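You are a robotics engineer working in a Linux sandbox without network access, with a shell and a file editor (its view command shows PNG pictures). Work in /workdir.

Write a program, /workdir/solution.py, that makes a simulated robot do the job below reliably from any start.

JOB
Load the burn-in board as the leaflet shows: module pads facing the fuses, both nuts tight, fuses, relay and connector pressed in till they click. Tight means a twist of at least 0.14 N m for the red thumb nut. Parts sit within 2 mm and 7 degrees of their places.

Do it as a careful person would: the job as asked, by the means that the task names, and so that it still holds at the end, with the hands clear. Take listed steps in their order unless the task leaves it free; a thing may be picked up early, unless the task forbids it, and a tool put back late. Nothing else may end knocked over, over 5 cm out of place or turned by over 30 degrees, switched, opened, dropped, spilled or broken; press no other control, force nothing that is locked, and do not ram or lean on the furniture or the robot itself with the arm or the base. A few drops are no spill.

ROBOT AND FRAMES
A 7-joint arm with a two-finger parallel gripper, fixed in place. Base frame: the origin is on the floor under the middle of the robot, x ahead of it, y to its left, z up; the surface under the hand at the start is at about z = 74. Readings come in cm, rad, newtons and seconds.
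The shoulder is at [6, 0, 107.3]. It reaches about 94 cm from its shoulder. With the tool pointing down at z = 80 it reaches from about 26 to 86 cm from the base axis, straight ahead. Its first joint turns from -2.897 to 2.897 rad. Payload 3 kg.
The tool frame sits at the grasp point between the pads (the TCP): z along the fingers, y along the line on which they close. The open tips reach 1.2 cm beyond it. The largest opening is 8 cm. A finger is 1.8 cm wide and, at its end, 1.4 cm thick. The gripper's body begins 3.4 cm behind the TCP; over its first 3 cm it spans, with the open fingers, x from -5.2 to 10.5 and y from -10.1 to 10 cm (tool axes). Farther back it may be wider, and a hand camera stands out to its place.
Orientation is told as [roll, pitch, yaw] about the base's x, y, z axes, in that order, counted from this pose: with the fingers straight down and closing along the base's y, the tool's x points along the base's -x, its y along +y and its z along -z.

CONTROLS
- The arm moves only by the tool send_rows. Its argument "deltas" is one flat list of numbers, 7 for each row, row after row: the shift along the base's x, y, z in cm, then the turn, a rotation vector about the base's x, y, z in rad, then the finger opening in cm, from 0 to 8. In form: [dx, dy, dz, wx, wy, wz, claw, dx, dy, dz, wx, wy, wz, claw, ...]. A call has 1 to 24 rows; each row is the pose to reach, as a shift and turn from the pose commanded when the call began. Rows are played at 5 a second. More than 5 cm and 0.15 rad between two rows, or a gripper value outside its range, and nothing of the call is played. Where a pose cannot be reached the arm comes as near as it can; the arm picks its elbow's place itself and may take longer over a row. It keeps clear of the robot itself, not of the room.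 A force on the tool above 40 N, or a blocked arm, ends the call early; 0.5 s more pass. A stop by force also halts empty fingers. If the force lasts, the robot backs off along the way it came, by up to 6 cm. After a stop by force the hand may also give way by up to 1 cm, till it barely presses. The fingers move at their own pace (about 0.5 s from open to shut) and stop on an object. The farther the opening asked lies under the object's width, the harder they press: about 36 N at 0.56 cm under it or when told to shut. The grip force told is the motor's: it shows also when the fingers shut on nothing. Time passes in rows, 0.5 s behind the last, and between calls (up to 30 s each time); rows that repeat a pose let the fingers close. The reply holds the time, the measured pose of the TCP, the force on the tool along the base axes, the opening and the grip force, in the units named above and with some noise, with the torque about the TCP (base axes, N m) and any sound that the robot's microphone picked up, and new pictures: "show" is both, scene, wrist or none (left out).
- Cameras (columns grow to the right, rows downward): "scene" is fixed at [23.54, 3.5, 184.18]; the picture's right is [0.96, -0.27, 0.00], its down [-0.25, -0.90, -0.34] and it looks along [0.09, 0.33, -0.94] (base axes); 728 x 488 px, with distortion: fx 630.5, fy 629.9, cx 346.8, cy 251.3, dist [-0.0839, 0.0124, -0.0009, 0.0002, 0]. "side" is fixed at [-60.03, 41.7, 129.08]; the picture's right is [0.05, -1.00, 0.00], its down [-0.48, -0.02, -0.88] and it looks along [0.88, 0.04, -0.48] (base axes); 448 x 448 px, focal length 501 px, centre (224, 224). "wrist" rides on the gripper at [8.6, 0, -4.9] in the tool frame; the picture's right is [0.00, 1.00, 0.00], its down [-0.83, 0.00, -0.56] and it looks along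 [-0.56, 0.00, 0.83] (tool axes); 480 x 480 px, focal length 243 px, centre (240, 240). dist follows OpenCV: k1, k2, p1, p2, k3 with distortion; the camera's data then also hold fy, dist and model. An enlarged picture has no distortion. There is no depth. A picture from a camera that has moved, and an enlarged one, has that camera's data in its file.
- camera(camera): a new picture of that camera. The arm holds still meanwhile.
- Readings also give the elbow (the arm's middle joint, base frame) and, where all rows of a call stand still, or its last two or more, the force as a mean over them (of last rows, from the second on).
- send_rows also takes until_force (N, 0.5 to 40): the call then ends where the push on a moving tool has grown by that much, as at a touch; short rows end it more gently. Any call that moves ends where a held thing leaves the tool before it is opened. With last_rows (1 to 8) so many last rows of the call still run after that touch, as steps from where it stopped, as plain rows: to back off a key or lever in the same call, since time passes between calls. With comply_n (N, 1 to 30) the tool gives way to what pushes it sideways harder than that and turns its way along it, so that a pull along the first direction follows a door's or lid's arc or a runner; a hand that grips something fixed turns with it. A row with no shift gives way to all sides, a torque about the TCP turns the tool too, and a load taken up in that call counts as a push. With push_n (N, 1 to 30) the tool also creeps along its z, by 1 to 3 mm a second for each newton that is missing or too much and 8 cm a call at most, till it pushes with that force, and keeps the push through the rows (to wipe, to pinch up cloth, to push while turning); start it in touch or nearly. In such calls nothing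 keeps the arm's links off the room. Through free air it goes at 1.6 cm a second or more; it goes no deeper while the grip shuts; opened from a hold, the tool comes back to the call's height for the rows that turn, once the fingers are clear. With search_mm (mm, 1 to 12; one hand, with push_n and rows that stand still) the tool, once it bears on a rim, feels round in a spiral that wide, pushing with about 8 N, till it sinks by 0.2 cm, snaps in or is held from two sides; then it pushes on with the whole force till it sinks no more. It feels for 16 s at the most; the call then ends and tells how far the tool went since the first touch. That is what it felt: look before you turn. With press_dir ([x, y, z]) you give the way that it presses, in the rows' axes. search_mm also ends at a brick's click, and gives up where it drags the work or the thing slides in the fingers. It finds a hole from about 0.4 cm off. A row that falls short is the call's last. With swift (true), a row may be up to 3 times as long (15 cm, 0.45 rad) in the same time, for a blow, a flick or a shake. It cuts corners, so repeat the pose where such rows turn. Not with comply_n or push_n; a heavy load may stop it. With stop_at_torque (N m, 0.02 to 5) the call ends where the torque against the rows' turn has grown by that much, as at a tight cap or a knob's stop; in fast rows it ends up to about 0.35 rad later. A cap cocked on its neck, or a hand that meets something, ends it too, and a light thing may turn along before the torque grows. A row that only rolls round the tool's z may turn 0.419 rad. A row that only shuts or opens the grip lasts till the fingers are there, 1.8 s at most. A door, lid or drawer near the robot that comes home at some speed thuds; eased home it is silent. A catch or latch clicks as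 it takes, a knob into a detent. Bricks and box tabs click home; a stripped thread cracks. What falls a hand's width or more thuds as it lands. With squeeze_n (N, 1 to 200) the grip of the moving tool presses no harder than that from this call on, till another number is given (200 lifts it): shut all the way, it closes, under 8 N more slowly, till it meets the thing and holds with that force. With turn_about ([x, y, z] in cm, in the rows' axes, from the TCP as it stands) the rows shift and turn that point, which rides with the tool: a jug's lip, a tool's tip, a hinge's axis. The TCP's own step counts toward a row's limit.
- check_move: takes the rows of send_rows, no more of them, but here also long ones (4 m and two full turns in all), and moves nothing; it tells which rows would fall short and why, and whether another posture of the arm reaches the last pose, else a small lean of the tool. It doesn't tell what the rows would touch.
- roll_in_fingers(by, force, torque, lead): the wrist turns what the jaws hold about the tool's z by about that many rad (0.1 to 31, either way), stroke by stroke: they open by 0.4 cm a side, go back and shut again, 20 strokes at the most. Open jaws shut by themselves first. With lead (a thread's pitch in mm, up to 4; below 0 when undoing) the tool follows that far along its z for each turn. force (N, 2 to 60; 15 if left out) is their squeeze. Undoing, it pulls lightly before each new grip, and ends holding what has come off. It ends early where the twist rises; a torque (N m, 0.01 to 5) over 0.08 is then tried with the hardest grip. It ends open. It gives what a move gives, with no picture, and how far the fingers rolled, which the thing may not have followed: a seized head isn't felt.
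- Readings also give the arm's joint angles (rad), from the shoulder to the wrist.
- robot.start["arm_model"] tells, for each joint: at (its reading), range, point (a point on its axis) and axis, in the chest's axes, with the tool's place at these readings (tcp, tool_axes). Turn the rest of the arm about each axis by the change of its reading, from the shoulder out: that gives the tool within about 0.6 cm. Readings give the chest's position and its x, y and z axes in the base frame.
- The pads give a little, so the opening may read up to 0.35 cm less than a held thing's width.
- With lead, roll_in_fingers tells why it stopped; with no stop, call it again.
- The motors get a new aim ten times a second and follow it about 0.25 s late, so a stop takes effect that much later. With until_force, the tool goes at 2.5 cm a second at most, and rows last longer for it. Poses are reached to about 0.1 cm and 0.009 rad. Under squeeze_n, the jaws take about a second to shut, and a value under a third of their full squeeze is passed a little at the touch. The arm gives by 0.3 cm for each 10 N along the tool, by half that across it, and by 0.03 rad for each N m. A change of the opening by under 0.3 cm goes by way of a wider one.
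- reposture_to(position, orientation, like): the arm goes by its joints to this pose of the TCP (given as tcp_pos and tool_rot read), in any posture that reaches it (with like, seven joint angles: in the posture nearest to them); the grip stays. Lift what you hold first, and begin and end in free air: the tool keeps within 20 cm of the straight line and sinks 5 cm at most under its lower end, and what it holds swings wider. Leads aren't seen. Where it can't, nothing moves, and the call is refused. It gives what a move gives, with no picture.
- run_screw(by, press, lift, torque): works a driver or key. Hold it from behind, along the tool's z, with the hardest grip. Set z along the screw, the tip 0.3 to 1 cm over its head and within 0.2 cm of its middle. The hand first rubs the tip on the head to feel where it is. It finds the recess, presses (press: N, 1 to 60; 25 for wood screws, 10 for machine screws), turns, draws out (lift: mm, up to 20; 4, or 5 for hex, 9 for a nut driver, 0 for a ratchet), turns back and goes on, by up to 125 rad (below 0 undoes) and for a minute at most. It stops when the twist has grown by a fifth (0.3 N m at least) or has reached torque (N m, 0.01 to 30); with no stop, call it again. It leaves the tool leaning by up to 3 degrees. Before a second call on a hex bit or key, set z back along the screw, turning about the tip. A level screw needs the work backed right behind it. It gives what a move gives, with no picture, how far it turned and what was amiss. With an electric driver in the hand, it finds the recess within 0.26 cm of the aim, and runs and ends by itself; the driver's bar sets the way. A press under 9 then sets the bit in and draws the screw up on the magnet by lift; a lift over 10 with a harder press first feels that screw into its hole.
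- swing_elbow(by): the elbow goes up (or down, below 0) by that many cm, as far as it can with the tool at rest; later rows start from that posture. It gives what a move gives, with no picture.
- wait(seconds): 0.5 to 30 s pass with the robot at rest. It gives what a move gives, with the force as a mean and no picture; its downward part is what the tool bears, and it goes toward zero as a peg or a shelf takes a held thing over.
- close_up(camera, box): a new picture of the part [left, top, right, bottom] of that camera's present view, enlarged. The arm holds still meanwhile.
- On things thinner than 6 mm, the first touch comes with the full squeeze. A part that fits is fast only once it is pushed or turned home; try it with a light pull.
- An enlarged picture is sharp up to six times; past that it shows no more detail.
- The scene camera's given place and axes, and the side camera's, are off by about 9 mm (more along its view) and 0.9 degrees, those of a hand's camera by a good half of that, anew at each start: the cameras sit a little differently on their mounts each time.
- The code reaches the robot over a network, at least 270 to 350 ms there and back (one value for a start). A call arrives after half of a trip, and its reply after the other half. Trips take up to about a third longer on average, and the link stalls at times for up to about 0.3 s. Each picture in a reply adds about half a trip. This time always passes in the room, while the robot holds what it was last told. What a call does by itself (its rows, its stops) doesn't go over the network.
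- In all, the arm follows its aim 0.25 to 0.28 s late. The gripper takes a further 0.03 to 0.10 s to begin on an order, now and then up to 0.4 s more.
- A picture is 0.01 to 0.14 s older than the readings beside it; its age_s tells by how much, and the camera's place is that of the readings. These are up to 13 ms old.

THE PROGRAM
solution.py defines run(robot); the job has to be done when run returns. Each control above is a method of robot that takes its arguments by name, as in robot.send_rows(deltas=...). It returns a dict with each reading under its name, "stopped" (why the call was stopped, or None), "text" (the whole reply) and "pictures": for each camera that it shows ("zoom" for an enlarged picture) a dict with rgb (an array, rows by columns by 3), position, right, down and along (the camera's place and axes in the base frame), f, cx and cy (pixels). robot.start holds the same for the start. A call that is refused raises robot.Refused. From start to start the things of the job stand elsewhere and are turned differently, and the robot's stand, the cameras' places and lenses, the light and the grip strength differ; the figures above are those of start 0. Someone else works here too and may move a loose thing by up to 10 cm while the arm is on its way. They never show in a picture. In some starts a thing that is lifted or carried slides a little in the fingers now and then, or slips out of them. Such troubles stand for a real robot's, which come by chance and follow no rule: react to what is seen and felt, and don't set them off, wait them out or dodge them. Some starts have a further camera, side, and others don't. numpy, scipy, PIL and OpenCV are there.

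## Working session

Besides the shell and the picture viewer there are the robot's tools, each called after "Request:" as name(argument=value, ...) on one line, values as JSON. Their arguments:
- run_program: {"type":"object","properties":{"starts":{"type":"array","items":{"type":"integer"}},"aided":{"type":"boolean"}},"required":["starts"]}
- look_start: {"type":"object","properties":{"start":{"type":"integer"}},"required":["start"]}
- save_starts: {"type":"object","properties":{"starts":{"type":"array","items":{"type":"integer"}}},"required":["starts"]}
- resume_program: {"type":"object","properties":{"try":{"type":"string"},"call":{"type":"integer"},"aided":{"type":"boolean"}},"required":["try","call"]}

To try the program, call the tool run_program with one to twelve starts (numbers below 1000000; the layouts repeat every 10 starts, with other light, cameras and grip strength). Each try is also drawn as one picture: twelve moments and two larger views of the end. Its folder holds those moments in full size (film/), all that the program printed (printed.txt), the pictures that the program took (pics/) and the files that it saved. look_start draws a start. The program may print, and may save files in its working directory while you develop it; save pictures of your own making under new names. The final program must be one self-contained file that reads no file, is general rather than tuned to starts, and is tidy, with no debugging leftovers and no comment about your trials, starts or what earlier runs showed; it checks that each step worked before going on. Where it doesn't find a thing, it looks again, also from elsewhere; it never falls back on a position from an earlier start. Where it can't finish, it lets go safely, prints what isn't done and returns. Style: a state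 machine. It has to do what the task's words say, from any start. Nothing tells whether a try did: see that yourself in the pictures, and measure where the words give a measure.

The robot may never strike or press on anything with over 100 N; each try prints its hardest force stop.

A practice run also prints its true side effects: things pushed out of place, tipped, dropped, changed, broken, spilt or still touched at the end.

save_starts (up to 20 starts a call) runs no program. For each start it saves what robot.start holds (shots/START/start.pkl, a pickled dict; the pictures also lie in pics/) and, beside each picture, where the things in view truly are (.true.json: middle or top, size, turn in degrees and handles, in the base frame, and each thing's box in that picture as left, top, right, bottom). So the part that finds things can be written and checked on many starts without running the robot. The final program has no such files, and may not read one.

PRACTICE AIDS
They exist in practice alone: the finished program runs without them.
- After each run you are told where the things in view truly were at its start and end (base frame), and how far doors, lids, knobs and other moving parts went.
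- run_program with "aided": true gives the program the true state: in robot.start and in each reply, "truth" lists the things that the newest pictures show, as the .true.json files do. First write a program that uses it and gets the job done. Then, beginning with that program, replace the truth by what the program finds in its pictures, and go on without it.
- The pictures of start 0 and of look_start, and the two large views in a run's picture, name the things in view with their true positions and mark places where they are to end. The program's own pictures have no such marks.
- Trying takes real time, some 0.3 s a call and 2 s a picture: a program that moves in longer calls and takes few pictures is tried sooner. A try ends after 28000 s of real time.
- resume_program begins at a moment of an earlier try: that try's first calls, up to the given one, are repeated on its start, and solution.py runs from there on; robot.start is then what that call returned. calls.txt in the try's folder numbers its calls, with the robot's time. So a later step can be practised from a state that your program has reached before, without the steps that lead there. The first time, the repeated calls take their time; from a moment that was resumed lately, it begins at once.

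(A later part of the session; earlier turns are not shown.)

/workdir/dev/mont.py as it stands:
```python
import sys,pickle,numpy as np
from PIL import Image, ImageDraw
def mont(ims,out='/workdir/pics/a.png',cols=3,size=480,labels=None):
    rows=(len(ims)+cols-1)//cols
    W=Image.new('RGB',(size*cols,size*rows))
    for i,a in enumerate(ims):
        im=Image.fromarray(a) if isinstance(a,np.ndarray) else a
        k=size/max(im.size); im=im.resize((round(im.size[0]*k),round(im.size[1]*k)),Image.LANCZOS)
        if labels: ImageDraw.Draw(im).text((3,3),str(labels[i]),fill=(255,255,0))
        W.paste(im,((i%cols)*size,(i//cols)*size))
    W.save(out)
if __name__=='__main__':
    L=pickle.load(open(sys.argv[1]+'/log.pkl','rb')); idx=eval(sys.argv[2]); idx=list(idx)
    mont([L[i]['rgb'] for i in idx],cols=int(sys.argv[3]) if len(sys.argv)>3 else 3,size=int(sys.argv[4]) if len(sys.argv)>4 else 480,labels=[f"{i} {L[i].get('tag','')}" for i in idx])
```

```bash
cd /workdir && sed -n 1,300p src/50_job*
```

```text
# ----------------------------------------------------------------------------------------- job

# Stations for the hand camera: its place in the board's frame, and the hand's yaw, pitch and roll.
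OVERVIEW = ((0, -13, 43), 0, 0.2, 0)
CALIBRATION = [((0, 0, 30), 0, 0.55, 0), ((-14, -3, 24), -1.4, 0, 0), ((-16, -14, 28), 0, 0, 0),
               ((0, -10, 26), 0, 0, -0.5), ((0, -9, 17), 0, 0, 0), ((0, -10, 26), 0, 0, 0.5),
               ((16, -14, 28), 0, 0, 0), ((14, -3, 24), 1.4, 0, 0)]
# Where a part is to lie in the tool's frame for the first and for the second of its close-ups.
CLOSE_UPS = [[(7, 0, 11), (4, 7, 11), (4, -7, 11)], [(0, 0, 6), (0, 0, 10)]]
PLATE_WEIGHT = 2.2
# How far a held part is likely to be off, along and about the tool's axes: as a rule, and after a swing.
HELD_SPREAD = np.array([0.08, 0.08, 0.06, 0.005, 0.025, 0.005])
SWUNG_SPREAD = np.array([0.2, 0.06, 0.2, 0.005, 0.15, 0.005])
NUT_LEAD = 0.1 / (2 * np.pi)  # cm for each rad
NUT_GRIP, NUT_OPENING = 1.55, 3.0  # the TCP's height over a nut's foot, and the opening that clears the nut
STROKE_START = -3.4  # the last joint's angle before a stroke on a nut
QUICK_STROKE, SLOW_STROKE = (5.3, ROW_ROLL), (1.5, 0.07)  # the longest turn in one grip, and its turn a row
PRESS_FORCES = (12, 22, 30)
LIGHT_PINCH, FULL_SQUEEZE = 3, 200
TRIES_A_STEP = 10


class Setback(Exception):
    """Something has not worked; the job goes on by freeing the hand and looking again."""


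class Job:
    """The state machine: each state is a method that acts and returns the next state."""

    def __init__(self, robot):
        self.arm = Arm(robot)
        self.world = self.planner = None
        self.done = {}  # the parts that are set in, by the slot's name
        self.slot = self.part = self.move = self.seat = None
        self.held = None  # the pose, in the tool's frame, of the part in the hand
        self.taken_at = self.taken_width = None  # the tool's pose and opening when it closed on that part
        self.onward = None  # the state that follows the pick
        self.tries = self.surveys = 0

    def run(self, state):
        while state:
            try:
                state = state()
            except (Setback, self.arm.robot.Refused, ArithmeticError, LookupError, ValueError, cv2.error) as setback:
                print(f"{self.slot.name if self.slot else 'setting up'}: {setback}")
                self.tries += 1
                state = None if state == self.finish else self.recover if self.tries < 2 * TRIES_A_STEP else self.finish

    # ---- getting about

    def replan(self, but=None):
        self.planner = Planner(self.arm.kinematics, self.world.terrain(but))

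    @property
    def holding(self):
        return self.held is not None and self.arm.width > 0.6 * self.taken_width

    def check(self, stopped):
        """Make sure that a move has run to its end, with the part still in the hand."""
        if self.held is not None and not self.holding:
            raise Setback("the part has slipped out of the fingers")
        if stopped:
            raise Setback(stopped)

    def travel(self, goal):
        """Take the tool through free air to a pose."""
        arm, joints = self.arm, self.planner.joints(goal)
        if joints is None:
            raise Setback("out of reach")
        cargo = () if self.held is None else self.held @ self.part.kind.points
        for _ in range(2):
            start, end = arm.waypoint(arm.aim, arm.joints), arm.waypoint(goal, joints)
            self.check(arm.through(self.planner.route(start, end, cargo)))
            if np.abs(arm.pose.step_to(goal) * (1, 1, 1, 15, 15, 15)).max() < 1.2:
                return
        raise Setback("the arm fell short")

    def view_from(self, point, poses):
        pose = self.planner.vantage(point, poses)
        if pose is None:
            raise Setback("no place to look from")
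        if self.held is None:
            self.arm.opening = 8.0
        self.travel(pose)

    def come_down(self, goal, height):
        """Line the open fingers up at a height over a pose, and lower them to it by feel."""
        arm, above = self.arm, goal.raised(height)
        self.check(arm.line(above, 1.0))
        arm.settle(above, 0.08)
        if not arm.shift(goal.pos[2] + 0.3 - arm.pose.pos[2], 0.5, until_force=4):
            arm.shift(goal.pos[2] - arm.pose.pos[2] - 0.05, 0.2, until_force=3)
        if arm.pose.pos[2] - goal.pos[2] > 0.25:
            raise Setback("the fingers came down on something")

    def go_to_station(self, eye, yaw, pitch, roll, subject=(0, 0, 0)):
        board = self.world.board
        rot = tool_rotation(heading(board.rot[:, 1]) + yaw) @ turn((roll, pitch, 0))
        self.view_from(board @ subject, [Pose(board @ eye - rot @ CAMERA.pos, rot)])

    # ---- states: finding things

    def find_board(self):
        """Find the board roughly, in the scene picture or else by looking round from the hand."""
        score, board = spot_board(View(self.arm.robot.camera(camera="scene")["pictures"]["scene"]))
        guesses = [board] if score > 0.2 else []
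        guesses += [flat_pose(6 + 50 * np.cos(azimuth), 50 * np.sin(azimuth), TABLE_GUESS + 8, azimuth - np.pi / 2)
                    for azimuth in (0, 0.8, -0.8, 1.6, -1.6)]
        for guess in guesses:
            self.world = World(guess)
            self.replan()
            self.go_to_station(*OVERVIEW)
            view = self.arm.look()
            score, board = spot_board(view)
            if score > 0.3:
                self.world = World(board)
                self.arm.gain = self.arm.gain * white_balance(view, board)
                return self.calibrate
        raise Setback("the board is not in sight")

    def calibrate(self):
        """Work out how the hand camera sits, from views of the board."""
        self.replan()
        views = []
        for station in CALIBRATION:
            self.go_to_station(*station)
            views.append(self.arm.look(self.world.board.pos, 16))
        result = calibrate(views, self.world.board)
        if result is None:
            raise Setback("the camera could not be calibrated")
        self.arm.mount, self.world = result[0], World(result[1])
        return self.survey

    def survey(self):
        """Look over the whole table, each time from other places, and find all that is loose."""
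        world, arm, round_ = self.world, self.arm, self.surveys
        self.surveys += 1
        self.replan()
        self.go_to_station(*OVERVIEW)
        views = [arm.look()]
        if not world.find_board(views[0]):
            raise Setback("the board is not where it was")
        if self.done:
            views.append(arm.look(world.board.pos, 15))
            world.drop_absent(views[-1])
            self.done = {name: part for name, part in self.done.items() if part in world.parts}
        for x in (-28, 28):
            aside = (0, 9, -9)[round_ % 3]
            self.go_to_station((x + aside, -7, 45 - abs(aside)), aside * 0.04, 0.25, 0, (x, 0, 0))
            views.append(arm.look())
            views += [arm.look(world.board @ (x + dx, y, -1), 18) for dx in (-14, 14) for y in (-12, 13)]
        if not world.find_fixtures(views):
            raise Setback("a tray or the leaflet is not in sight")
        world.parts = [part for part in world.parts if part.installed]
        world.find_parts(views)
        world.find_clutter(views)
        return self.choose

    def look_nearby(self):
        """Look for a part round the place where it was last seen."""
        place = self.world.ground.floor(self.part.middle)
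        if self.part in self.world.parts:
            self.world.parts.remove(self.part)
        self.replan()
        rot = tool_rotation(self.arm.kinematics.azimuth(place))
        self.view_from(place, [Pose(place - rot @ (0, 0, 28), rot)])
        self.world.find_parts([self.arm.look(), self.arm.look(place, 14)])
        return self.survey if self.world.missing(self.part.kind) else self.choose

    # ---- states: one part after the other

    def target(self):
        """The pose that the part is to have in its slot."""
        seat = self.world.board @ self.slot.pose
        if self.slot.kind is HOOD:
            module = self.done[self.slot.name.replace("hood", "module")]
            seat = Pose(np.r_[(module.pose @ (LENS, 0, 2))[:2], seat.pos[2]], seat.rot)
        return seat

    def plan(self, part, staging):
        """The best move for a part into the slot, or else, if allowed, to a better place."""
        self.replan(but=part)
        kind, facing = part.kind, self.arm.aim.rot[:, 0]
        targets = [(self.target() @ same, 0) for same in kind.symmetries]
        move, self.onward = self.planner.plan(kind, kind.holds, part.pose, targets, facing, kind.max_lean), self.carry
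        if not move and kind in FUSES.values():
            move, self.onward = self.planner.pinching(kind, part.pose, self.target()), self.swing_upright
        if not move and staging:
            move, self.onward = self.planner.staging(kind, part.pose, facing), self.lay_down
        return move

    def choose(self):
        """Take the leaflet's next step, and the part that is easiest to get for it."""
        slot = next((slot for slot in STEPS if slot.name not in self.done), None)
        self.part = self.seat = None
        if slot is not self.slot:
            self.slot, self.tries = slot, 0
        if slot is None or self.tries >= TRIES_A_STEP:
            return self.finish
        if isinstance(slot, Twist):
            return self.reach_nut
        choices = []
        parts = self.world.loose(slot.kind)
        for part in [part for part in parts if self.world.on_board(part) and part.troubles < 3] or parts:
            move = self.plan(part, staging=False)
            choices.append(((move.cost if move else 10) + 3 * part.troubles, len(choices), part, move))
            if choices[-1][0] < 0.5:
                break
        if not choices:
            self.tries += 1
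            return self.survey
        self.part, self.move = min(choices)[2:]
        return self.inspect

    def inspect(self):
        """Place the part exactly from two close-ups, and plan its move."""
        part, arm = self.part, self.arm
        yaw = lean_and_yaw((part.pose @ self.move.grasp).rot)[1] if self.move else arm.kinematics.azimuth(part.middle)
        rot, radius = tool_rotation(yaw), part.kind.shape.radius
        self.replan()
        views = []
        for offsets in CLOSE_UPS:
            self.view_from(part.middle, [Pose(part.middle - rot @ (offset + EZ * (radius - 1.5)), rot) for offset in offsets])
            views.append(arm.look(part.middle, radius + 2))
        if not self.world.locate(part, views):
            self.world.refuted.append(part)
            raise Setback("the part is not where it was seen")
        self.move = self.plan(part, staging=True)
        if not self.move:
            raise Setback("no room to take the part")
        self.seat = None if self.onward == self.lay_down else self.world.board.inv @ self.move.target
        return self.pick

    def pick(self):
        """Come down round the part, close on it and lift it."""
        arm, part, hold = self.arm, self.part, self.move.hold
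        goal = part.pose @ self.move.grasp
        height = (part.pose @ part.kind.points)[:, 2].max() + 0.8 - (goal @ finger_points(hold.width))[:, 2].min()
        self.replan()
        arm.opening = hold.width + PLAY
        self.travel(goal.raised(height + 1.5))
        self.come_down(goal, height)
        arm.grip(0)
        if not -hold.give < arm.width - hold.width < 0.25:
            raise Setback(f"the fingers closed to {arm.width:.2f} cm, not on the part")
        self.taken_at, self.taken_width = arm.pose, arm.width
        held = arm.pose.inv @ part.pose
        held = held.swung(align(held.rot @ hold.axis, EY * np.sign(held.rot[1] @ hold.axis)), held @ hold.centre)
        self.held = held.shifted(-EY * (held @ hold.centre)[1])
        self.replan(but=part)
        self.check(arm.shift(2.0, 0.7))
        return self.work_loose if self.overloaded() else self.onward

    def overloaded(self):
        """Whether more than the part hangs on the fingers."""
        arm, weight = self.arm, EZ * PLATE_WEIGHT * (self.part.kind is PLATE)
        if np.linalg.norm(arm.force + weight) < 1.4:
            return False
        arm.call("wait", seconds=0.5)
        return np.linalg.norm(arm.force + weight) > 1.2

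    def work_loose(self):
        """Prise off a part that has caught on something, by rocking it over one finger tip."""
        arm, down = self.arm, self.taken_at
        for dip in (0.5, -0.5, 0.8, -0.8):
            rocked = down.swung(turn(down.rot[:, 0] * dip / (arm.width / 2 + 1.4)), down @ (EZ * TIP))
            if self.planner.terrain.intrusion(rocked @ HAND, 0.8) > 0:
                continue
            arm.line(down, 0.5, until_force=8)
            arm.line(rocked, 0.1, until_force=20)
            self.check(arm.line(arm.aim.raised(0.6), 0.2))
            self.check(arm.line(down.raised(1.5), 0.4, until_force=15))
            if not self.overloaded():
                return self.onward
        self.set_down(down)
        raise Setback("the part is caught on something")

    def lay_down(self):
        """Lay the part down at a better place."""
        self.travel((self.move.target @ self.held.inv).raised(2.5))
        self.set_down(self.move.target @ self.held.inv)
        self.tries += 0.5
        return self.choose

    def look_in_hand(self, guesses=None, spread=HELD_SPREAD):
        """See how the part sits in the fingers, where it may have slid down; gives the picture."""
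        arm, part = self.arm, self.part
        down = unit(EZ - arm.pose.rot[2])
        guesses = guesses or [self.held.shifted(down * slide) for slide in (0, 0.3, 0.6, 0.9)]
        view = arm.look(arm.pose @ self.held @ part.kind.shape.middle, max(part.kind.shape.radius + 1, 5.5))
        part.pose = view.tool @ self.held
        if not self.world.locate_in_hand(part, view, [view.tool @ guess for guess in guesses], spread):
            raise Setback("the part does not sit well in the fingers")
        self.held = view.tool.inv @ part.pose
        return view

    def set_down(self, goal):
        """Lower the held part till it touches, about at a pose of the tool, and let it go."""
```

```bash
cd /workdir && sed -n 300,600p src/50_job*; cat dev/hook.py dev/build.py dev/l.sh
```

```text
        """Lower the held part till it touches, about at a pose of the tool, and let it go."""
        arm = self.arm
        if not arm.line(arm.aim.nudged(arm.pose.step_to(goal.raised(0.5))), 0.5, until_force=3):
            arm.settle(goal.raised(0.5), 0.15)
            arm.shift(-1.5, 0.15, until_force=2)
        self.let_go()

    def let_go(self):
        arm = self.arm
        self.part.pose, self.held = arm.pose @ self.held, None
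        arm.grip(self.move.hold.width + PLAY)
        self.check(arm.play([arm.aim.raised(height) for height in (0.4, 0.9, 1.5, 3, 5.5)]))

    def swing_upright(self):
        """Hook the fuse's blade under the plate's edge, and draw it round that till it points down."""
        arm, world = self.arm, self.world
        rot = tool_rotation(heading(world.board.rot[:, 1]))

        def station(y, z):
            return Pose(world.board @ (PLATE_EDGE + (0, y, z)) - rot @ (self.held @ PIVOT), rot)

        self.travel(station(*SWING[0]).raised(1.5))
        if not world.track_board(self.look_in_hand()):
            raise Setback("the board is not where it was")
        arm.play([arm.aim.nudged(arm.pose.step_to(station(*SWING[0])))], squeeze_n=LIGHT_PINCH)
        for y, z in SWING[1:]:
            self.check(arm.line(station(y, z), 0.3, until_force=8))
        arm.play([arm.aim] * 2, squeeze_n=FULL_SQUEEZE)
        self.held = self.held.swung(align(self.held.rot[:, 2], -EZ), self.held @ PIVOT).shifted(SWING_SLIP)
        self.check(arm.line(station(-3, 1.8)))
        self.look_in_hand([self.held.swung(turn(EY * lag * DEG), self.held @ PIVOT) for lag in (-8, -25, 8, -40)], SWUNG_SPREAD)
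        if angle_between(self.held.rot[:, 2], -EZ) > 26 * DEG:
            raise Setback("the fuse has not come upright")
        return self.carry

    def carry(self):
        """Bring the part over its slot, and see how it sits in the hand and where the board is."""
        self.travel(self.seated.raised(self.slot.depth + 3))
        self.check(self.arm.shift(-1.5, 0.5, until_force=5))
        if self.world.track_board(self.look_in_hand()):
            return self.insert
        self.tries += 1
        return self.follow_board if self.tries < TRIES_A_STEP else self.put_back

    def follow_board(self):
        """Find the board again, with or without a part in the hand."""
        self.replan(but=self.part)
        self.go_to_station(*OVERVIEW)
        if not self.world.find_board(self.arm.look()):
            raise Setback("the board is not in sight")
        self.replan(but=self.part)
        return self.choose if self.held is None else self.carry

    @property
    def seated(self):
        """The tool's pose with the held part in its slot."""
        return self.world.board @ self.seat @ self.held.inv

    def insert(self):
        """Lower the part into its slot, feeling for the mouth if it does not go straight in."""
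        arm, slot, seated = self.arm, self.slot, self.seated
        mouth = seated.raised(slot.depth + 0.3)
        self.check(arm.line(arm.aim.nudged(arm.pose.step_to(mouth)), 0.5, until_force=5))
        arm.settle(mouth, 0.08 if slot.kind.round else 0.05, tries=3)
        arm.snapped = False
        arm.shift(seated.pos[2] - 0.2 - arm.pose.pos[2], 0.2, until_force=5)
        self.check(None)
        if arm.pose.pos[2] - seated.pos[2] > slot.entered:
            arm.bear_down(8, search_mm=4)
        if arm.pose.pos[2] - seated.pos[2] > slot.entered and not arm.snapped:
            raise Setback("the part does not go in")
        if slot.kind is NUT:
            return self.start_nut
        if slot.clicks:
            return self.press
        self.let_go()
        return self.verify

    def start_nut(self):
        """Leave the nut standing on its stud, with the open fingers round it."""
        arm, nut = self.arm, self.part
        nut.pose, self.held = arm.pose @ self.held, None
        arm.grip(NUT_OPENING)
        self.check(arm.line(Pose(nut.pose.pos + EZ * NUT_GRIP, tool_rotation(lean_and_yaw(arm.aim.rot)[1])), 0.5))
        self.look_at_nut(nut)
        if self.gap(nut) > 0.85:
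            raise Setback("the nut has not gone onto its stud")
        return self.accept

    def look_at_nut(self, nut):
        """See how far a nut stands over the plate, looking from the front of the board."""
        arm, world = self.arm, self.world
        yaw = nearest_turn(heading(world.board.rot[:, 1]), arm.kinematics.azimuth(nut.middle))
        swing = yaw - arm.waypoint(arm.aim, arm.joints).yaw
        if abs(swing) > 0.6 or arm.opening < NUT_OPENING:
            self.check(arm.roll(swing, NUT_OPENING))
        view = arm.look(nut.middle, 5.5)
        world.track_board(view)
        seat = min((world.board @ (x, y, PLATE_TOP) for x, y in STUDS), key=lambda seat: np.linalg.norm(seat - nut.middle))
        start = Pose(np.r_[seat[:2], max(nut.pose.pos[2], seat[2])], world.board.rot)
        pose, share = world.fit_on_axis(nut, view, start)
        print("gap", round(pose.pos[2] - seat[2], 3), share)
        if share < 0.3:
            raise Setback("the nut is not seen on its stud")
        nut.pose = Pose(np.r_[seat[:2], pose.pos[2]], start.rot)

    def reach_nut(self):
        """Put the open fingers round a nut on its stud, unless they are there."""
        arm, nut = self.arm, self.done[self.slot.nut]
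        if np.linalg.norm(arm.pose.pos - nut.pose.pos - EZ * NUT_GRIP) > 0.5:
            rot = tool_rotation(heading(self.world.board.rot[:, 1]))
            arm.opening = NUT_OPENING
            self.replan()
            self.travel(Pose(nut.pose.pos + EZ * (NUT_GRIP + 2.5), rot))
            self.look_at_nut(nut)
            self.come_down(Pose(nut.pose.pos + EZ * NUT_GRIP, rot), 1.5)
        return self.run_down

    def stroke(self, nut, angle, pace, torque):
        """Take a new grip on a nut and turn it; tells whether the twist has risen to the torque."""
        arm = self.arm
        self.check(arm.roll(min(arm.joints[6] - STROKE_START, angle + 0.3), NUT_OPENING))
        astray = nut.pose.pos + EZ * (NUT_GRIP - NUT_LEAD * angle) - arm.pose.pos
        stopped = arm.roll(-angle, 0, shift=0.7 * astray, pace=pace, stop_at_torque=torque)
        if stopped and "torque" in stopped:
            return True
        self.check(stopped)
        nut.pose = nut.pose.raised(-NUT_LEAD * angle)
        return False

    def gap(self, nut):
        return (self.world.board.inv @ nut.pose.pos)[2] - PLATE_TOP

    def run_down(self):
        """Spin the nut down its stud, by as many turns as it stands over the plate."""
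        nut, (longest, pace), bears = self.done[self.slot.nut], QUICK_STROKE, False
        for _ in range(4):
            if self.gap(nut) < (0.2 if bears else 0.06):
                return self.tighten if self.slot.torque else self.leave_nut
            angle = self.gap(nut) / NUT_LEAD
            strokes = int(np.ceil(angle / longest))
            bears = any(self.stroke(nut, angle / strokes, pace, 0.12) for _ in range(strokes))
            self.look_at_nut(nut)
        raise Setback("the nut does not run down")

    def tighten(self):
        """Turn the nut on, slowly, till the twist has risen to the step's torque."""
        nut = self.done[self.slot.nut]
        if not any(self.stroke(nut, *SLOW_STROKE, self.slot.torque) for _ in range(10)):
            raise Setback("the nut does not come tight")
        self.look_at_nut(nut)
        if self.gap(nut) > 0.2:
            raise Setback("the nut has stuck over the plate")
        return self.leave_nut

    def leave_nut(self):
        self.arm.opening = NUT_OPENING
        self.check(self.arm.play([self.arm.aim.raised(height) for height in (0, 1.2, 3.5)]))
        self.done[self.slot.name] = self.done[self.slot.nut]
        return self.choose

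    def press_till_snap(self):
        """Push down, harder and harder, till the part is heard to snap in."""
        arm = self.arm
        for force in PRESS_FORCES:
            if not arm.snapped:
                arm.bear_down(force)
        arm.bear_down(1)

    def press(self):
        """Press the held part home."""
        self.press_till_snap()
        self.let_go()
        return self.verify if self.arm.snapped else self.press_on_top

    def press_on_top(self):
        """Press a part that stands in its holder home with the shut fingers, which cannot cock it."""
        arm, seat = self.arm, self.world.board @ self.seat
        top = (seat @ self.part.kind.points)[:, 2].max()
        touch = Pose(np.r_[seat.pos[:2], top + TIP], tool_rotation(heading(self.world.board.rot[:, 1])))
        arm.grip(0)
        self.check(arm.line(touch.raised(1.5), 1.5))
        arm.settle(touch.raised(1.5), 0.08)
        arm.shift(-1.7, 0.3, until_force=5)
        self.press_till_snap()
        self.check(arm.shift(5, 1.5))
        arm.grip(NUT_OPENING)
        return self.verify

    def verify(self):
        """See that the part sits in its slot; one that has not been heard to snap in has to sit right down."""
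        world, part = self.world, self.part
        view = self.arm.look(part.middle, max(part.kind.shape.radius + 1, 5.5))
        world.track_board(view)
        seat = world.board @ self.seat
        part.pose, share = fit([view], part.kind.shape, seat, SLIDING, others=world.things(but=part))
        part.snap = f"{(seat.step_to(part.pose)[:3] @ world.board.rot).round(2)}"
        part.share = share
        leeway = 0.07 if self.slot.clicks and not self.arm.snapped else 0.25
        if share < 0.35 or part.kind.difference(seat, part.pose)[0] > leeway:
            raise Setback("the part does not sit in its place")
        return self.accept

    def accept(self):
        self.world.install(self.part)
        self.done[self.slot.name] = self.part
        return self.choose

    # ---- states: clearing up

    def recover(self):
        """Draw the hand up, put back what it still holds, and look again."""
        arm = self.arm
        arm.play([arm.aim], squeeze_n=FULL_SQUEEZE)
        if self.holding and self.tries < TRIES_A_STEP + 3 and not arm.shift(2.5, 0.3, until_force=6):
            return self.put_back
        self.free_hand()
        if self.slot is None:
            return self.survey if self.surveys else self.find_board
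        if self.part is None:
            return self.follow_board
        self.part.troubles += 1
        if self.seat and np.linalg.norm(self.part.pose.pos - self.world.board @ self.seat.pos) < 6:
            return self.look_at_slot
        return self.look_nearby if self.part.troubles % 3 else self.survey

    def look_at_slot(self):
        """See whether a part that has left the fingers over its slot has gone into it."""
        world, part, slot = self.world, self.part, self.slot
        seat, rot = world.board @ self.seat, tool_rotation(heading(world.board.rot[:, 1]))
        self.replan()
        self.view_from(seat.pos, [Pose(seat.pos + EZ * (part.kind.shape.radius / 2 + 8), rot)])
        view = self.arm.look(seat @ part.kind.shape.middle, max(part.kind.shape.radius + 1, 5.5))
        world.track_board(view)
        seat = world.board @ self.seat
        pose, share = world.fit_on_axis(part, view, seat.raised(slot.entered / 2))
        offset = pose.pos - seat.pos
        if share < 0.4 or np.linalg.norm(offset[:2]) > 0.2 or not -0.15 < offset[2] < slot.entered or part.troubles > 4:
            self.seat = None
            return self.look_nearby
        part.pose = pose
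        if slot.kind is NUT:
            return self.accept
        return self.press_on_top if slot.clicks else self.verify

    def free_hand(self):
        arm = self.arm
        if self.held is not None:
            self.part.pose, self.held = arm.pose @ self.held, None
        if arm.opening < arm.width + 0.1 and arm.width > 0.2:
            arm.grip(arm.width + PLAY)
        arm.shift(4, 0.8, until_force=10)

    def put_back(self):
        """Put the part back where it was taken from."""
        self.travel(self.taken_at.raised(3))
        self.set_down(self.taken_at)
        self.part.troubles += 1
        return self.look_nearby

    def finish(self):
        """Tell what is not done, and draw the hand away."""
        for slot in STEPS:
            if slot.name not in self.done:
                print(f"not done: {slot.name}")
        if self.holding:
            self.arm.shift(-15, 0.5, until_force=4)
        self.free_hand()


def run(robot):
    job = Job(robot)
    job.run(job.find_board)
import pickle,time,io,base64,traceback,builtins,zlib
_G={id(o):(n,) for n,o in list(globals().items()) if isinstance(o,(Shape,Kind))}
for _i,_k in enumerate(KINDS):
    _G[id(_k)]=('K',_i); _G[id(_k.shape)]=('KS',_i)
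    for _j,_h in enumerate(_k.holds): _G[id(_h)]=('H',_i,_j)
for _i,_s in enumerate(STEPS): _G[id(_s)]=('S',_i)
def _back(t):
    return KINDS[t[1]] if t[0]=='K' else KINDS[t[1]].shape if t[0]=='KS' else KINDS[t[1]].holds[t[2]] if t[0]=='H' else STEPS[t[1]] if t[0]=='S' else globals()[t[0]]
class _P(pickle.Pickler):
    def persistent_id(s,o):
        if isinstance(o,type) and globals().get(o.__name__) is o: return (o.__name__,)
        if isinstance(o,(Terrain,Planner)) or o is _S.get('robot',0): return ('_NONE',)
        return _G.get(id(o))
    def reducer_override(s,o):
        if isinstance(o,tuple) and hasattr(o,'_fields'): return type(o),tuple(o)
        if type(o).__name__ in('Pose','Part','World','Arm','Job','Kinematics','Shape','Move','Hold') and not isinstance(o,type):
            d=dict(o.__dict__)
            if isinstance(o,Arm): d['reading']={k:v for k,v in d['reading'].items() if k not in('pictures','arm_model')}
            return object.__new__,(type(o),),d
        return NotImplemented
class _U(pickle.Unpickler):
    def persistent_load(s,t): return _back(t)
_NONE=None; _S={'n':0,'pics':0,'bad':0}; _LOG=[]; _ST=[]
def _dumps(o):
    b=io.BytesIO(); _P(b,4).dump(o); return b.getvalue()
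def _loads(b): return _U(io.BytesIO(b)).load()
def log(*a): _LOG.append(' '.join(str(x) for x in a))
def print(*a): log('   >',*a); builtins.print(*[str(x)[-300:] for x in a])
class _Robot:
    def __init__(s,r): s._r=r; s.start=r.start; s.Refused=r.Refused
    def __getattr__(s,name):
        def f(**k):
            job=_S.get('job'); opts={a:(np.round(b,2).tolist() if not isinstance(b,str) else b) for a,b in k.items() if a not in('deltas','box','camera')}
            try: r=getattr(s._r,name)(**k)
            except s._r.Refused as e:
                log('   REFUSED',name,opts,e); raise
            _S['n']+=1
            if name in('camera','close_up'):
                _S['pics']+=1; _ST.append(('pic',_S['n'],_S['pics'],_S.get('state'),_dumps(job))); log(f"   {_S['n']} pic {_S['pics']}")
            elif 'tcp_pos' in r and job:
                B=job.world.board if job.world else Pose(); d=np.reshape(k.get('deltas',[0]*7),(-1,7))
                extra={a:b for a,b in r.items() if a not in('stopped','clock','tcp_pos','tool_rot','ft_force','ft_torque','width','finger_force','joint angles','elbow','chest position','chest axes','text','pictures','mean force','truth') and not a.startswith(('joints allow','stopped in','stops so far'))}
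                log(f"   {_S['n']} t{r['clock']:.0f}",name if name!='send_rows' else f"r{len(d)} {(d[-1,:3]@B.rot).round(2).tolist()}"+(f' yaw {d[-1,5]:.1f}' if abs(d[-1,5])>.2 else ''),opts or '','->',('err '+str(((r['tcp_pos']+job.arm.bias-job.seated.pos)@B.rot).round(2).tolist()) if _S['state'] in('insert','tighten','press') and job.held is not None else (B.inv@(r['tcp_pos']+job.arm.bias)).round(2).tolist()),'F',(np.array(r.get('mean force',r['ft_force']))@B.rot).round(1).tolist(),'w',r['width'],*(('Tz',r['ft_torque'][2],'q7',r['joint angles'][6]) if _S['state'] in('run_down','tighten','reach_nut') else ()),(r['stopped'] or '').replace('the force on the tool changed by as much as was asked','TOUCH')[:150].split('; the commanded')[0],extra or '')
            return r
        return f
def _wrap(name):
    f=getattr(Job,name)
    def g(self):
        _S['state']=name; _ST.append(('state',_S['n'],_S['pics'],name,_dumps(self))); t=time.process_time()
        log(f"== {name} @{_S['n']} {self.slot.name if self.slot else ''} w{time.time()-_S['t0']:.0f}")
        if STOP(self,name): return None
        try: return f(self)
        except Exception as e:
            if not isinstance(e,Setback): log(traceback.format_exc())
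            log('   SETBACK',e); _S['bad']+=1; k=self.slot.name if self.slot else ''; _S[k]=_S.get(k,0)+1; raise
        finally:
            B=self.world.board if self.world else Pose(); p=self.part
            if name in('inspect','verify','carry','lay_down','swing_upright') and p: log('   part',(B.inv@p.middle).round(2).tolist(),'tilt',round(tilt(p.pose.rot)/DEG,1),'share',round(getattr(p,'share',0),2),getattr(p,'snap',''),*(('board',round(getattr(self.world,'share',0),2),((B.pos-self.world.table.pos)@B.rot)[:2].round(2)) if name!='inspect' else ()))
            if name=='inspect' and self.move:
                m=self.move; log('   move',self.onward.__name__,'cost',round(m.cost,2),'lean',[round(angle_between((q@m.grasp).rot[:,2],-EZ)/DEG) for q in (p.pose,m.target)],'area',round(m.hold.cover(m.grasp)*m.hold.area,2),'tool',(B.inv@p.pose@m.grasp).pos.round(2).tolist(),(B.inv@m.target@m.grasp).pos.round(2).tolist())
            if name=='survey': log('   missing',[k.name for k in KINDS if self.world.missing(k)],'mount',Pose().step_to(self.arm.mount).round(4),'board',B.pos.round(2),round(heading(B.rot[:,0])/DEG,2),'bias',self.arm.bias.round(3))
            if time.process_time()-t>4: log('   cpu',round(time.process_time()-t,1))
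    g.__name__=name; setattr(Job,name,g)
def GIVEUP(job,name,each=2,early=4,total=9):
    k=job.slot.name if job.slot else ''
    if name=='choose' and (getattr(job.slot,'clicks',0) or k in('hood 6','module 6')) and _S.get(k,0)>=each: job.done.setdefault(k,None); k=='module 6' and job.done.setdefault('hood 6',None)
    return _S.get(k,0)>=early or _S['bad']>=total
def STOP(job,name): return False
RESUME=None
def PREP(job): pass
_STATES='find_board calibrate survey look_nearby choose inspect pick work_loose lay_down swing_upright carry follow_board insert start_nut reach_nut run_down tighten leave_nut press press_on_top verify recover put_back review look_at_slot finish nudge clear_way'.split()
def run(robot):
    for n in _STATES:
        if hasattr(Job,n): _wrap(n)
    rob=_S['robot']=_Robot(robot); t0=_S['t0']=time.time()
    if RESUME:
        _S['n'],name,b=RESUME; job=_loads(zlib.decompress(base64.b64decode(b))); job.arm.robot=rob
        if job.world and 'table' not in job.world.__dict__: job.world.table=job.world.board.raised(-BOARD_HEIGHT)
        if job.world: job.world.ground=job.world.lay_ground(); job.replan(job.part if job.held is not None else None)
        state=getattr(job,name)
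    else: job=Job(rob); state=job.find_board
    _S['job']=job
    try:
        state=PREP(job) or state; job.run(state)
    except Exception: log(traceback.format_exc()); print(traceback.format_exc()[-1200:])
    print('real',round(time.time()-t0),'sim',job.arm.reading['clock'],'calls',_S['n'],'pics',_S['pics'],'done',len(job.done))
    open('log.txt','w').write('\n'.join(_LOG)+'\n'); pickle.dump(_ST,open('states.pkl','wb'))
"""build.py [dev] [stop=EXPR] [resume=RUN:CALL] [extra.py ...]"""
import sys,glob,pickle,zlib,base64
s=''.join(open(f).read().strip('\n')+'\n\n\n' for f in sorted(glob.glob('/workdir/src/*.py'))).rstrip()+'\n'
if sys.argv[1:]: s+='\n\n'+open('/workdir/dev/hook.py').read()
for f in sys.argv[1:]:
    if f.startswith('stop='): s+=f'\ndef STOP(job,name): return {f[5:]}\n'
    elif f.startswith('resume='):
        r,c=f[7:].split(':')[:2]; d=glob.glob(f'/workdir/runs/{r}*')[0]; L=[e for e in pickle.load(open(d+'/states.pkl','rb')) if e[0]=='state' and e[1]==int(c)]
        e=([e for e in L if e[3]==f[7:].split(':')[-1]] or L)[0]; print(d,e[3])
        s+=f'\nRESUME=({e[1]},{e[3]!r},{base64.b64encode(zlib.compress(e[4]))!r})\n'
    elif f!='dev': s+='\n\n'+open(f).read()
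compile(s,'solution.py','exec'); open('/workdir/solution.py','w').write(s)
#!/bin/bash
# l.sh RUN FROM TO [width]
sed -n "/$2/,/$3/p" /workdir/runs/$1*/log.txt | grep -E "^(==|   [0-9]|   part|   move|   SET|   REF|   > [a-z]+ [-0-9])" | grep -v -E " pic [0-9]+$|^== choose" | sed 's/{.until_force.: \([0-9.]*\)}/u\1/; s/, /,/g; s/\[0.0,0.0,0.0\]//; s/\[0.0,0.0,/[z/; s/stopped in row [0-9]*: //; s/ -> / /; s/  */ /g; s/{.stop_at_torque.: 0.12}/SAT/; s/^ [0-9]* t/ t/' | cut -c1-${4:-130}
```

```bash
cd /workdir && cat dev/t39.py dev/t40.py dev/st.py dev/ed.py dev/dropdata.py; ls runs
```

```text
from dropdata import *
import time
old=Colours.like
def mk(a,b):
    def like(self,c):
        if c=='black': return ramp(self.value,a,b)*ramp(self.chroma,30,18)
        return old(self,c)
    return like
D=[]
for run in ('016','018','019','020','023'):
    E=entries(run); P=list(pics(run,['inspect']))
    for (e1,j1,v1),(e2,j,v2) in zip(P,P[1:]):
        if e2[1]-e1[1]<=3 and j.part.kind in(HOOD,RELAY) :
            nx=[x for x in E if x[0]=='state' and x[1]>=e2[1]][0]
            if nx[1]==e2[1]: D.append((run,e2[1],j,[v1,v2],revive(nx,False).part))
DD=list(drops('023'))
for a,b in eval(sys.argv[1]):
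    Colours.like=mk(a,b); out=[]
    for run,n,j,V,p in D:
        if p is None: p=j.part
        q,s=fit(V,p.kind.shape,p.pose,FREE,(.25,.15,.1),j.world.things(but=j.part)); out.append(f"{s:.2f}"[1:]+(f"({p.kind.difference(p.pose,q)[0]:.2f})" if p.kind.difference(p.pose,q)[0]>.04 else ''))
    print(a,b,' '.join(out))
    out=[]
    for s,j,V,t in DD:
        W=j.world; k=j.part.kind; c=np.array(t['centre'])
        if k in(HOOD,MODULE):
            S=sorted(((round(m,2),round(float(np.linalg.norm(p.middle-c)),1)) for m,p in W.sightings(V[1],[k],None,ROCKING)),reverse=True)
            out.append(f"{max([m for m,d in S if d<1],default=0):.2f}/{max([m for m,d in S if d>2],default=0):.2f}")
    print('   ',' '.join(out))
# survey detection on recorded runs against truth
from st import *
import time
for run in sys.argv[1:]:
    s=int(rdir(run).split('start')[-1])%10
    P=list(pics(run,['survey']))[:11]; j=state(run,P[-1][0][1],'choose'); W=j.world; V=[v for _,_,v in P]
    old=W.parts; W.parts=[]; t=time.time(); M={}
    orig=W.sightings
    def sg(*a):
        for m,p in orig(*a): p.merit=m; yield m,p
    W.sightings=sg; W.find_parts(V); T=truth(s); out=[]
    for p in W.parts:
        d=min([np.linalg.norm(p.middle-x['centre']) for x in T if p.kind.name.split()[0] in x['name']],default=-1)
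        out.append(f"{p.kind.name[:3]}{p.merit:.2f}"+(f" FALSE{(W.board.inv@p.middle).round()}" if d>1 else f"(d{d:.1f})" if d>.3 else ''))
    print(run,s,round(time.time()-t),[k.name for k in KINDS if W.missing(k)],' '.join(out))
from common import *
import json
from PIL import Image
exec(open('/workdir/dev/hook.py').read(),globals())
def rdir(run): return glob.glob(f'/workdir/runs/{run}*')[0]
def entries(run): return pickle.load(open(rdir(run)+'/states.pkl','rb'))
def revive(e,full=True):
    j=_loads(e[4])
    if j.world:
        for sh,_ in j.world.clutter: sh.round=False
    if j.world and 'table' not in j.world.__dict__: j.world.table=j.world.board.raised(-BOARD_HEIGHT)
    if j.world and full: j.world.ground=j.world.lay_ground(); j.replan()
    return j
def state(run,call,name=None): return revive([e for e in entries(run) if e[0]=='state' and e[1]==call and name in(None,e[3])][0])
def pics(run,names=None,full=False):
    """(entry, job, view) for each picture"""
    F=[f for f in sorted(glob.glob(rdir(run)+'/pics/*.json')) if '/000_' not in f and 'true' not in f]; E=[e for e in entries(run) if e[0]=='pic']
    for e,f in zip(E,F[len(F)-len(E):]):
        if names and e[3] not in names: continue
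        j=revive(e,full); d=json.load(open(f)); d['rgb']=np.array(Image.open(f[:-5]+'.png').convert('RGB'))
        v=View(d,j.arm.mount,j.arm.gain); v.tool=v.told@CAMERA.inv; v.blockers=[(fingers(j.arm.width),v.tool)]; yield e,j,v
def sub(f,a,b,n=1):
    f='/workdir/src/'+f; s=open(f).read(); assert s.count(a)>=1,(f,a); open(f,'w').write(s.replace(a,b,n))
def between(f,a,b,new):
    f='/workdir/src/'+f; s=open(f).read(); i=s.index(a); j=s.index(b,i) if b else len(s); open(f,'w').write(s[:i]+new+s[j:])
G,M,V,W,A,P,J='10_geometry.py 20_models.py 30_vision.py 35_world.py 40_arm.py 45_plan.py 50_job.py'.split()
from st import *
def drops(run):
    P=list(pics(run,['drop'],False)); E=entries(run); i=0; out=[]
    G={}
    starts=[e[1] for e in E if e[0]=='state' and e[3]=='drop']
    for e,j,v in P: G.setdefault(max(s for s in starts if s<=e[1]),[]).append((e,j,v))
    for s,L in G.items():
        if len(L)<4: continue
        nxt=[e for e in E if e[0]=='state' and e[1]>=L[-1][0][1]][0]; t=revive(nxt,False).truth
        j=L[0][1]; j.world.ground=j.world.lay_ground()
        if t: yield s,j,[v for _,_,v in L[:4]],t
002_start2
003_start2
004_start2
005_start2
006_start2
007_start2
008_start2
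008_start3
009_start2
009_start3
010_start0
010_start1
010_start4
010_start5
010_start6
010_start7
010_start8
010_start9
011_start1
012_start1
013_start1
014_start1
015_start22
016_start27
017_start27
018_start28
019_start38
020_start26
021_start20
022_start30
023_start36
```

```bash
cd /workdir/dev && cat common.py | head -60; (python3 t40.py 016 018 019 020 > /tmp/a.txt & python3 t40.py 021 022 023 > /tmp/b.txt; wait; cat /tmp/a.txt /tmp/b.txt)
```

```text
import sys,pickle,glob,numpy as np,cv2
sys.path.insert(0,'/workdir/dev')
from mont import mont
for _f in sorted(glob.glob('/workdir/src/*.py')): exec(compile(open(_f).read(),_f,'exec'),globals())
np.set_printoptions(precision=3,suppress=True,linewidth=160)
def draw(view,things,reach=None,col=(255,0,255)):
    im=np.clip(view.rgb,0,255).astype('u1').copy()
    for shape,pose in things:
        o=find_outline(view,shape,pose,reach or 0.05)
        for p,w in zip(view.project(pose@o.points),o.weights): cv2.circle(im,tuple(int(round(a*8)) for a in p),6,col if w>0.2 else (0,255,255),-1,cv2.LINE_AA,3)
    return im
def pfit(views_poses,make,params,free,reaches=(0.3,0.2,0.1,0.07,0.05,0.05),freedom=LEVEL):
    """views_poses: list of [views,pose]; fits named params and poses"""
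    params=dict(params); nf=len(freedom)
    for reach in reaches:
        shape=make(**params)
        O=[[find_outline(v,shape,p,reach) for v in vs] for vs,p in views_poses]
        w=np.concatenate([o.weights for os in O for o in os])
        def res(x):
            s=make(**{**params,**{k:params[k]+x[i] for i,k in enumerate(free)}}); out=[]
            for j,((vs,p),os) in enumerate(zip(views_poses,O)):
                q=p.nudged(x[len(free)+nf*j:len(free)+nf*j+nf]@freedom)
                out+=[misfit(v,o._replace(points=s.on_edges(o.edges,o.fractions)),q) for v,o in zip(vs,os)]
            return np.concatenate(out)
        z=np.zeros(len(free)+nf*len(views_poses)); x=solve(res,w,reach/3,z,z); r=res(x)
        for i,k in enumerate(free): params[k]+=x[i]
        for j,vp in enumerate(views_poses): vp[1]=vp[1].nudged(x[len(free)+nf*j:len(free)+nf*j+nf]@freedom)
    print({k:round(float(params[k]),3) for k in free},'med',np.median(abs(r[w>.2])).round(4),'share',np.mean((abs(r)<.035)&(w>.2)).round(2),[(p.pos,round(heading(p.rot[:,0])/DEG,2)) for _,p in views_poses][:3])
    return params
import inspect
def defaults(f): return {k:v.default for k,v in inspect.signature(f).parameters.items()}

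def load(run):
    D=pickle.load(open(glob.glob(f'/workdir/runs/{run}*/log.pkl')[0],'rb')); V=[]
    mount=Pose(*D['mount'])
    import json
    J=[json.load(open(f)) for f in sorted(glob.glob(f'/workdir/runs/{run}*/pics/*.json')) if '/000_' not in f]
    for c,j in zip(D['L'],J):
        if len(J)==len(D['L']): c['told']=(j['position'],Rotation.from_matrix(np.array([j['right'],j['down'],j['along']]).T).as_matrix())
        R=c['told'][1]; v=View(dict(rgb=c['rgb'],right=R[:,0],down=R[:,1],along=R[:,2],position=c['told'][0],f=c['f'],cx=c['c'][0]+.5,cy=c['c'][1]+.5),mount)
        v.tag=c['tag']; v.tool=Pose(*c['tool']); v.width=c['width']; v.blockers=[(fingers(c['width']),v.tool)]; V.append(v)
    B=Pose(*D['board'])
    if run in RUNS.values():
        import os
        f=f'/workdir/dev/cal_{run}.pkl'
        if not os.path.exists(f):
            m,b=calibrate([v for v in V if v.tag=='cal'],B); pickle.dump((m.pos,m.rot,b.pos,b.rot),open(f,'wb'))
        a=pickle.load(open(f,'rb')); mount=Pose(*a[:2]); B=Pose(*a[2:])
        for v in V: v.pose=v.told@mount
        pl=Plan(V[0],B@(0,-1,-1.42),20,3); q=B.inv@pl.points; m=pl.seen&(np.abs(q[...,1]+1)>11)&(np.abs(q[...,1]+1)<17)&(np.abs(q[...,0])<14)
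        g=TABLE_COLOUR/np.median(V[0].sample(V[0].project(pl.points))[m],0)
        for v in V: v.rgb=(v.rgb*g).astype('f4')
    return V,B,mount,D
RUNS={s:('009' if s in(2,3) else '010')+f'_start{s}' for s in range(10)}
def true_board(B):
    yaw=round(heading(B.rot[:,0])/(np.pi/4))*np.pi/4; R=turn(EZ*yaw); p=R@np.round(R.T@B.pos); return flat_pose(p[0],p[1],75.42,yaw)

def world(s):
    V,B,M,D=load(RUNS[s]); W=World(B); d=pickle.load(open(f'/workdir/dev/world{s}.pkl','rb'))
    W.fixtures={f[0]:Pose(*p) for f,p in zip(FIXTURES,d['fix'])}; W.ground=Terrain(W.table,[(BOARD,B),*W.fixtures.items()])
016 7 8 [] pla0.81 hoo1.19 hoo1.17 hoo1.15 pur1.05 hoo1.02 hoo0.96 ora0.91 rel0.90 hoo0.88 nut0.87 mod0.85 red0.82 FALSE[39. -5. -1.] nut0.76 mod0.73 mod0.68 mod0.67 con0.67 mod0.66 mod0.66
018 8 17 ['module'] pla0.89 hoo1.12 rel1.11 pur1.10 hoo1.05 hoo1.03 hoo1.00 nut0.99 ora0.93 red0.86 FALSE[ 29. -11.  -1.] hoo0.86 mod0.84 nut0.81 mod0.79 con0.67 mod0.66 hoo0.61 mod0.60
019 8 19 ['module'] pla1.00 hoo1.11 pur1.09 hoo1.09 hoo1.09 rel1.07 nut1.04 ora1.00 hoo0.99 mod0.89 hoo0.87 red0.85 FALSE[ 29. -11.  -1.] mod0.85 nut0.83 con0.67 mod0.61 mod0.56 hoo0.54 mod0.51
020 6 13 ['module'] pla0.98 hoo1.16 hoo1.10 hoo1.09 hoo1.09 red1.02 FALSE[ 39. -12.  -1.] ora1.00 rel1.00 hoo0.92 nut0.91 mod0.88 nut0.88 hoo0.83 mod0.81 pur0.77 con0.75 mod0.74 mod0.67 mod0.56
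021 0 15 [] pla0.92 hoo1.18 hoo1.18 hoo1.11 hoo1.07 rel1.07 nut1.04 nut1.02 hoo1.01 hoo0.98 mod0.94 red0.92 FALSE[-10. -13.  -1.] ora0.81 con0.80 mod0.77 mod0.75 mod0.75 pur0.74 mod0.58 mod0.56
022 0 18 ['module'] pla0.96 hoo1.16 hoo1.13 hoo1.13 hoo1.09 hoo1.08 rel1.08 hoo1.07 red1.05 FALSE[-10. -13.  -1.] nut1.05 nut1.03 pur0.84 ora0.82 con0.80 mod0.76 mod0.69 mod0.68 mod0.50
023 6 13 ['module'] pla0.98 hoo1.18 hoo1.15 hoo1.13 red1.09 FALSE[ 39. -12.  -1.] ora1.05 hoo1.05 hoo1.04 hoo1.02 nut0.94 mod0.92 rel0.91 nut0.87 mod0.84 mod0.80 con0.78 pur0.65 mod0.61 mod0.60
```

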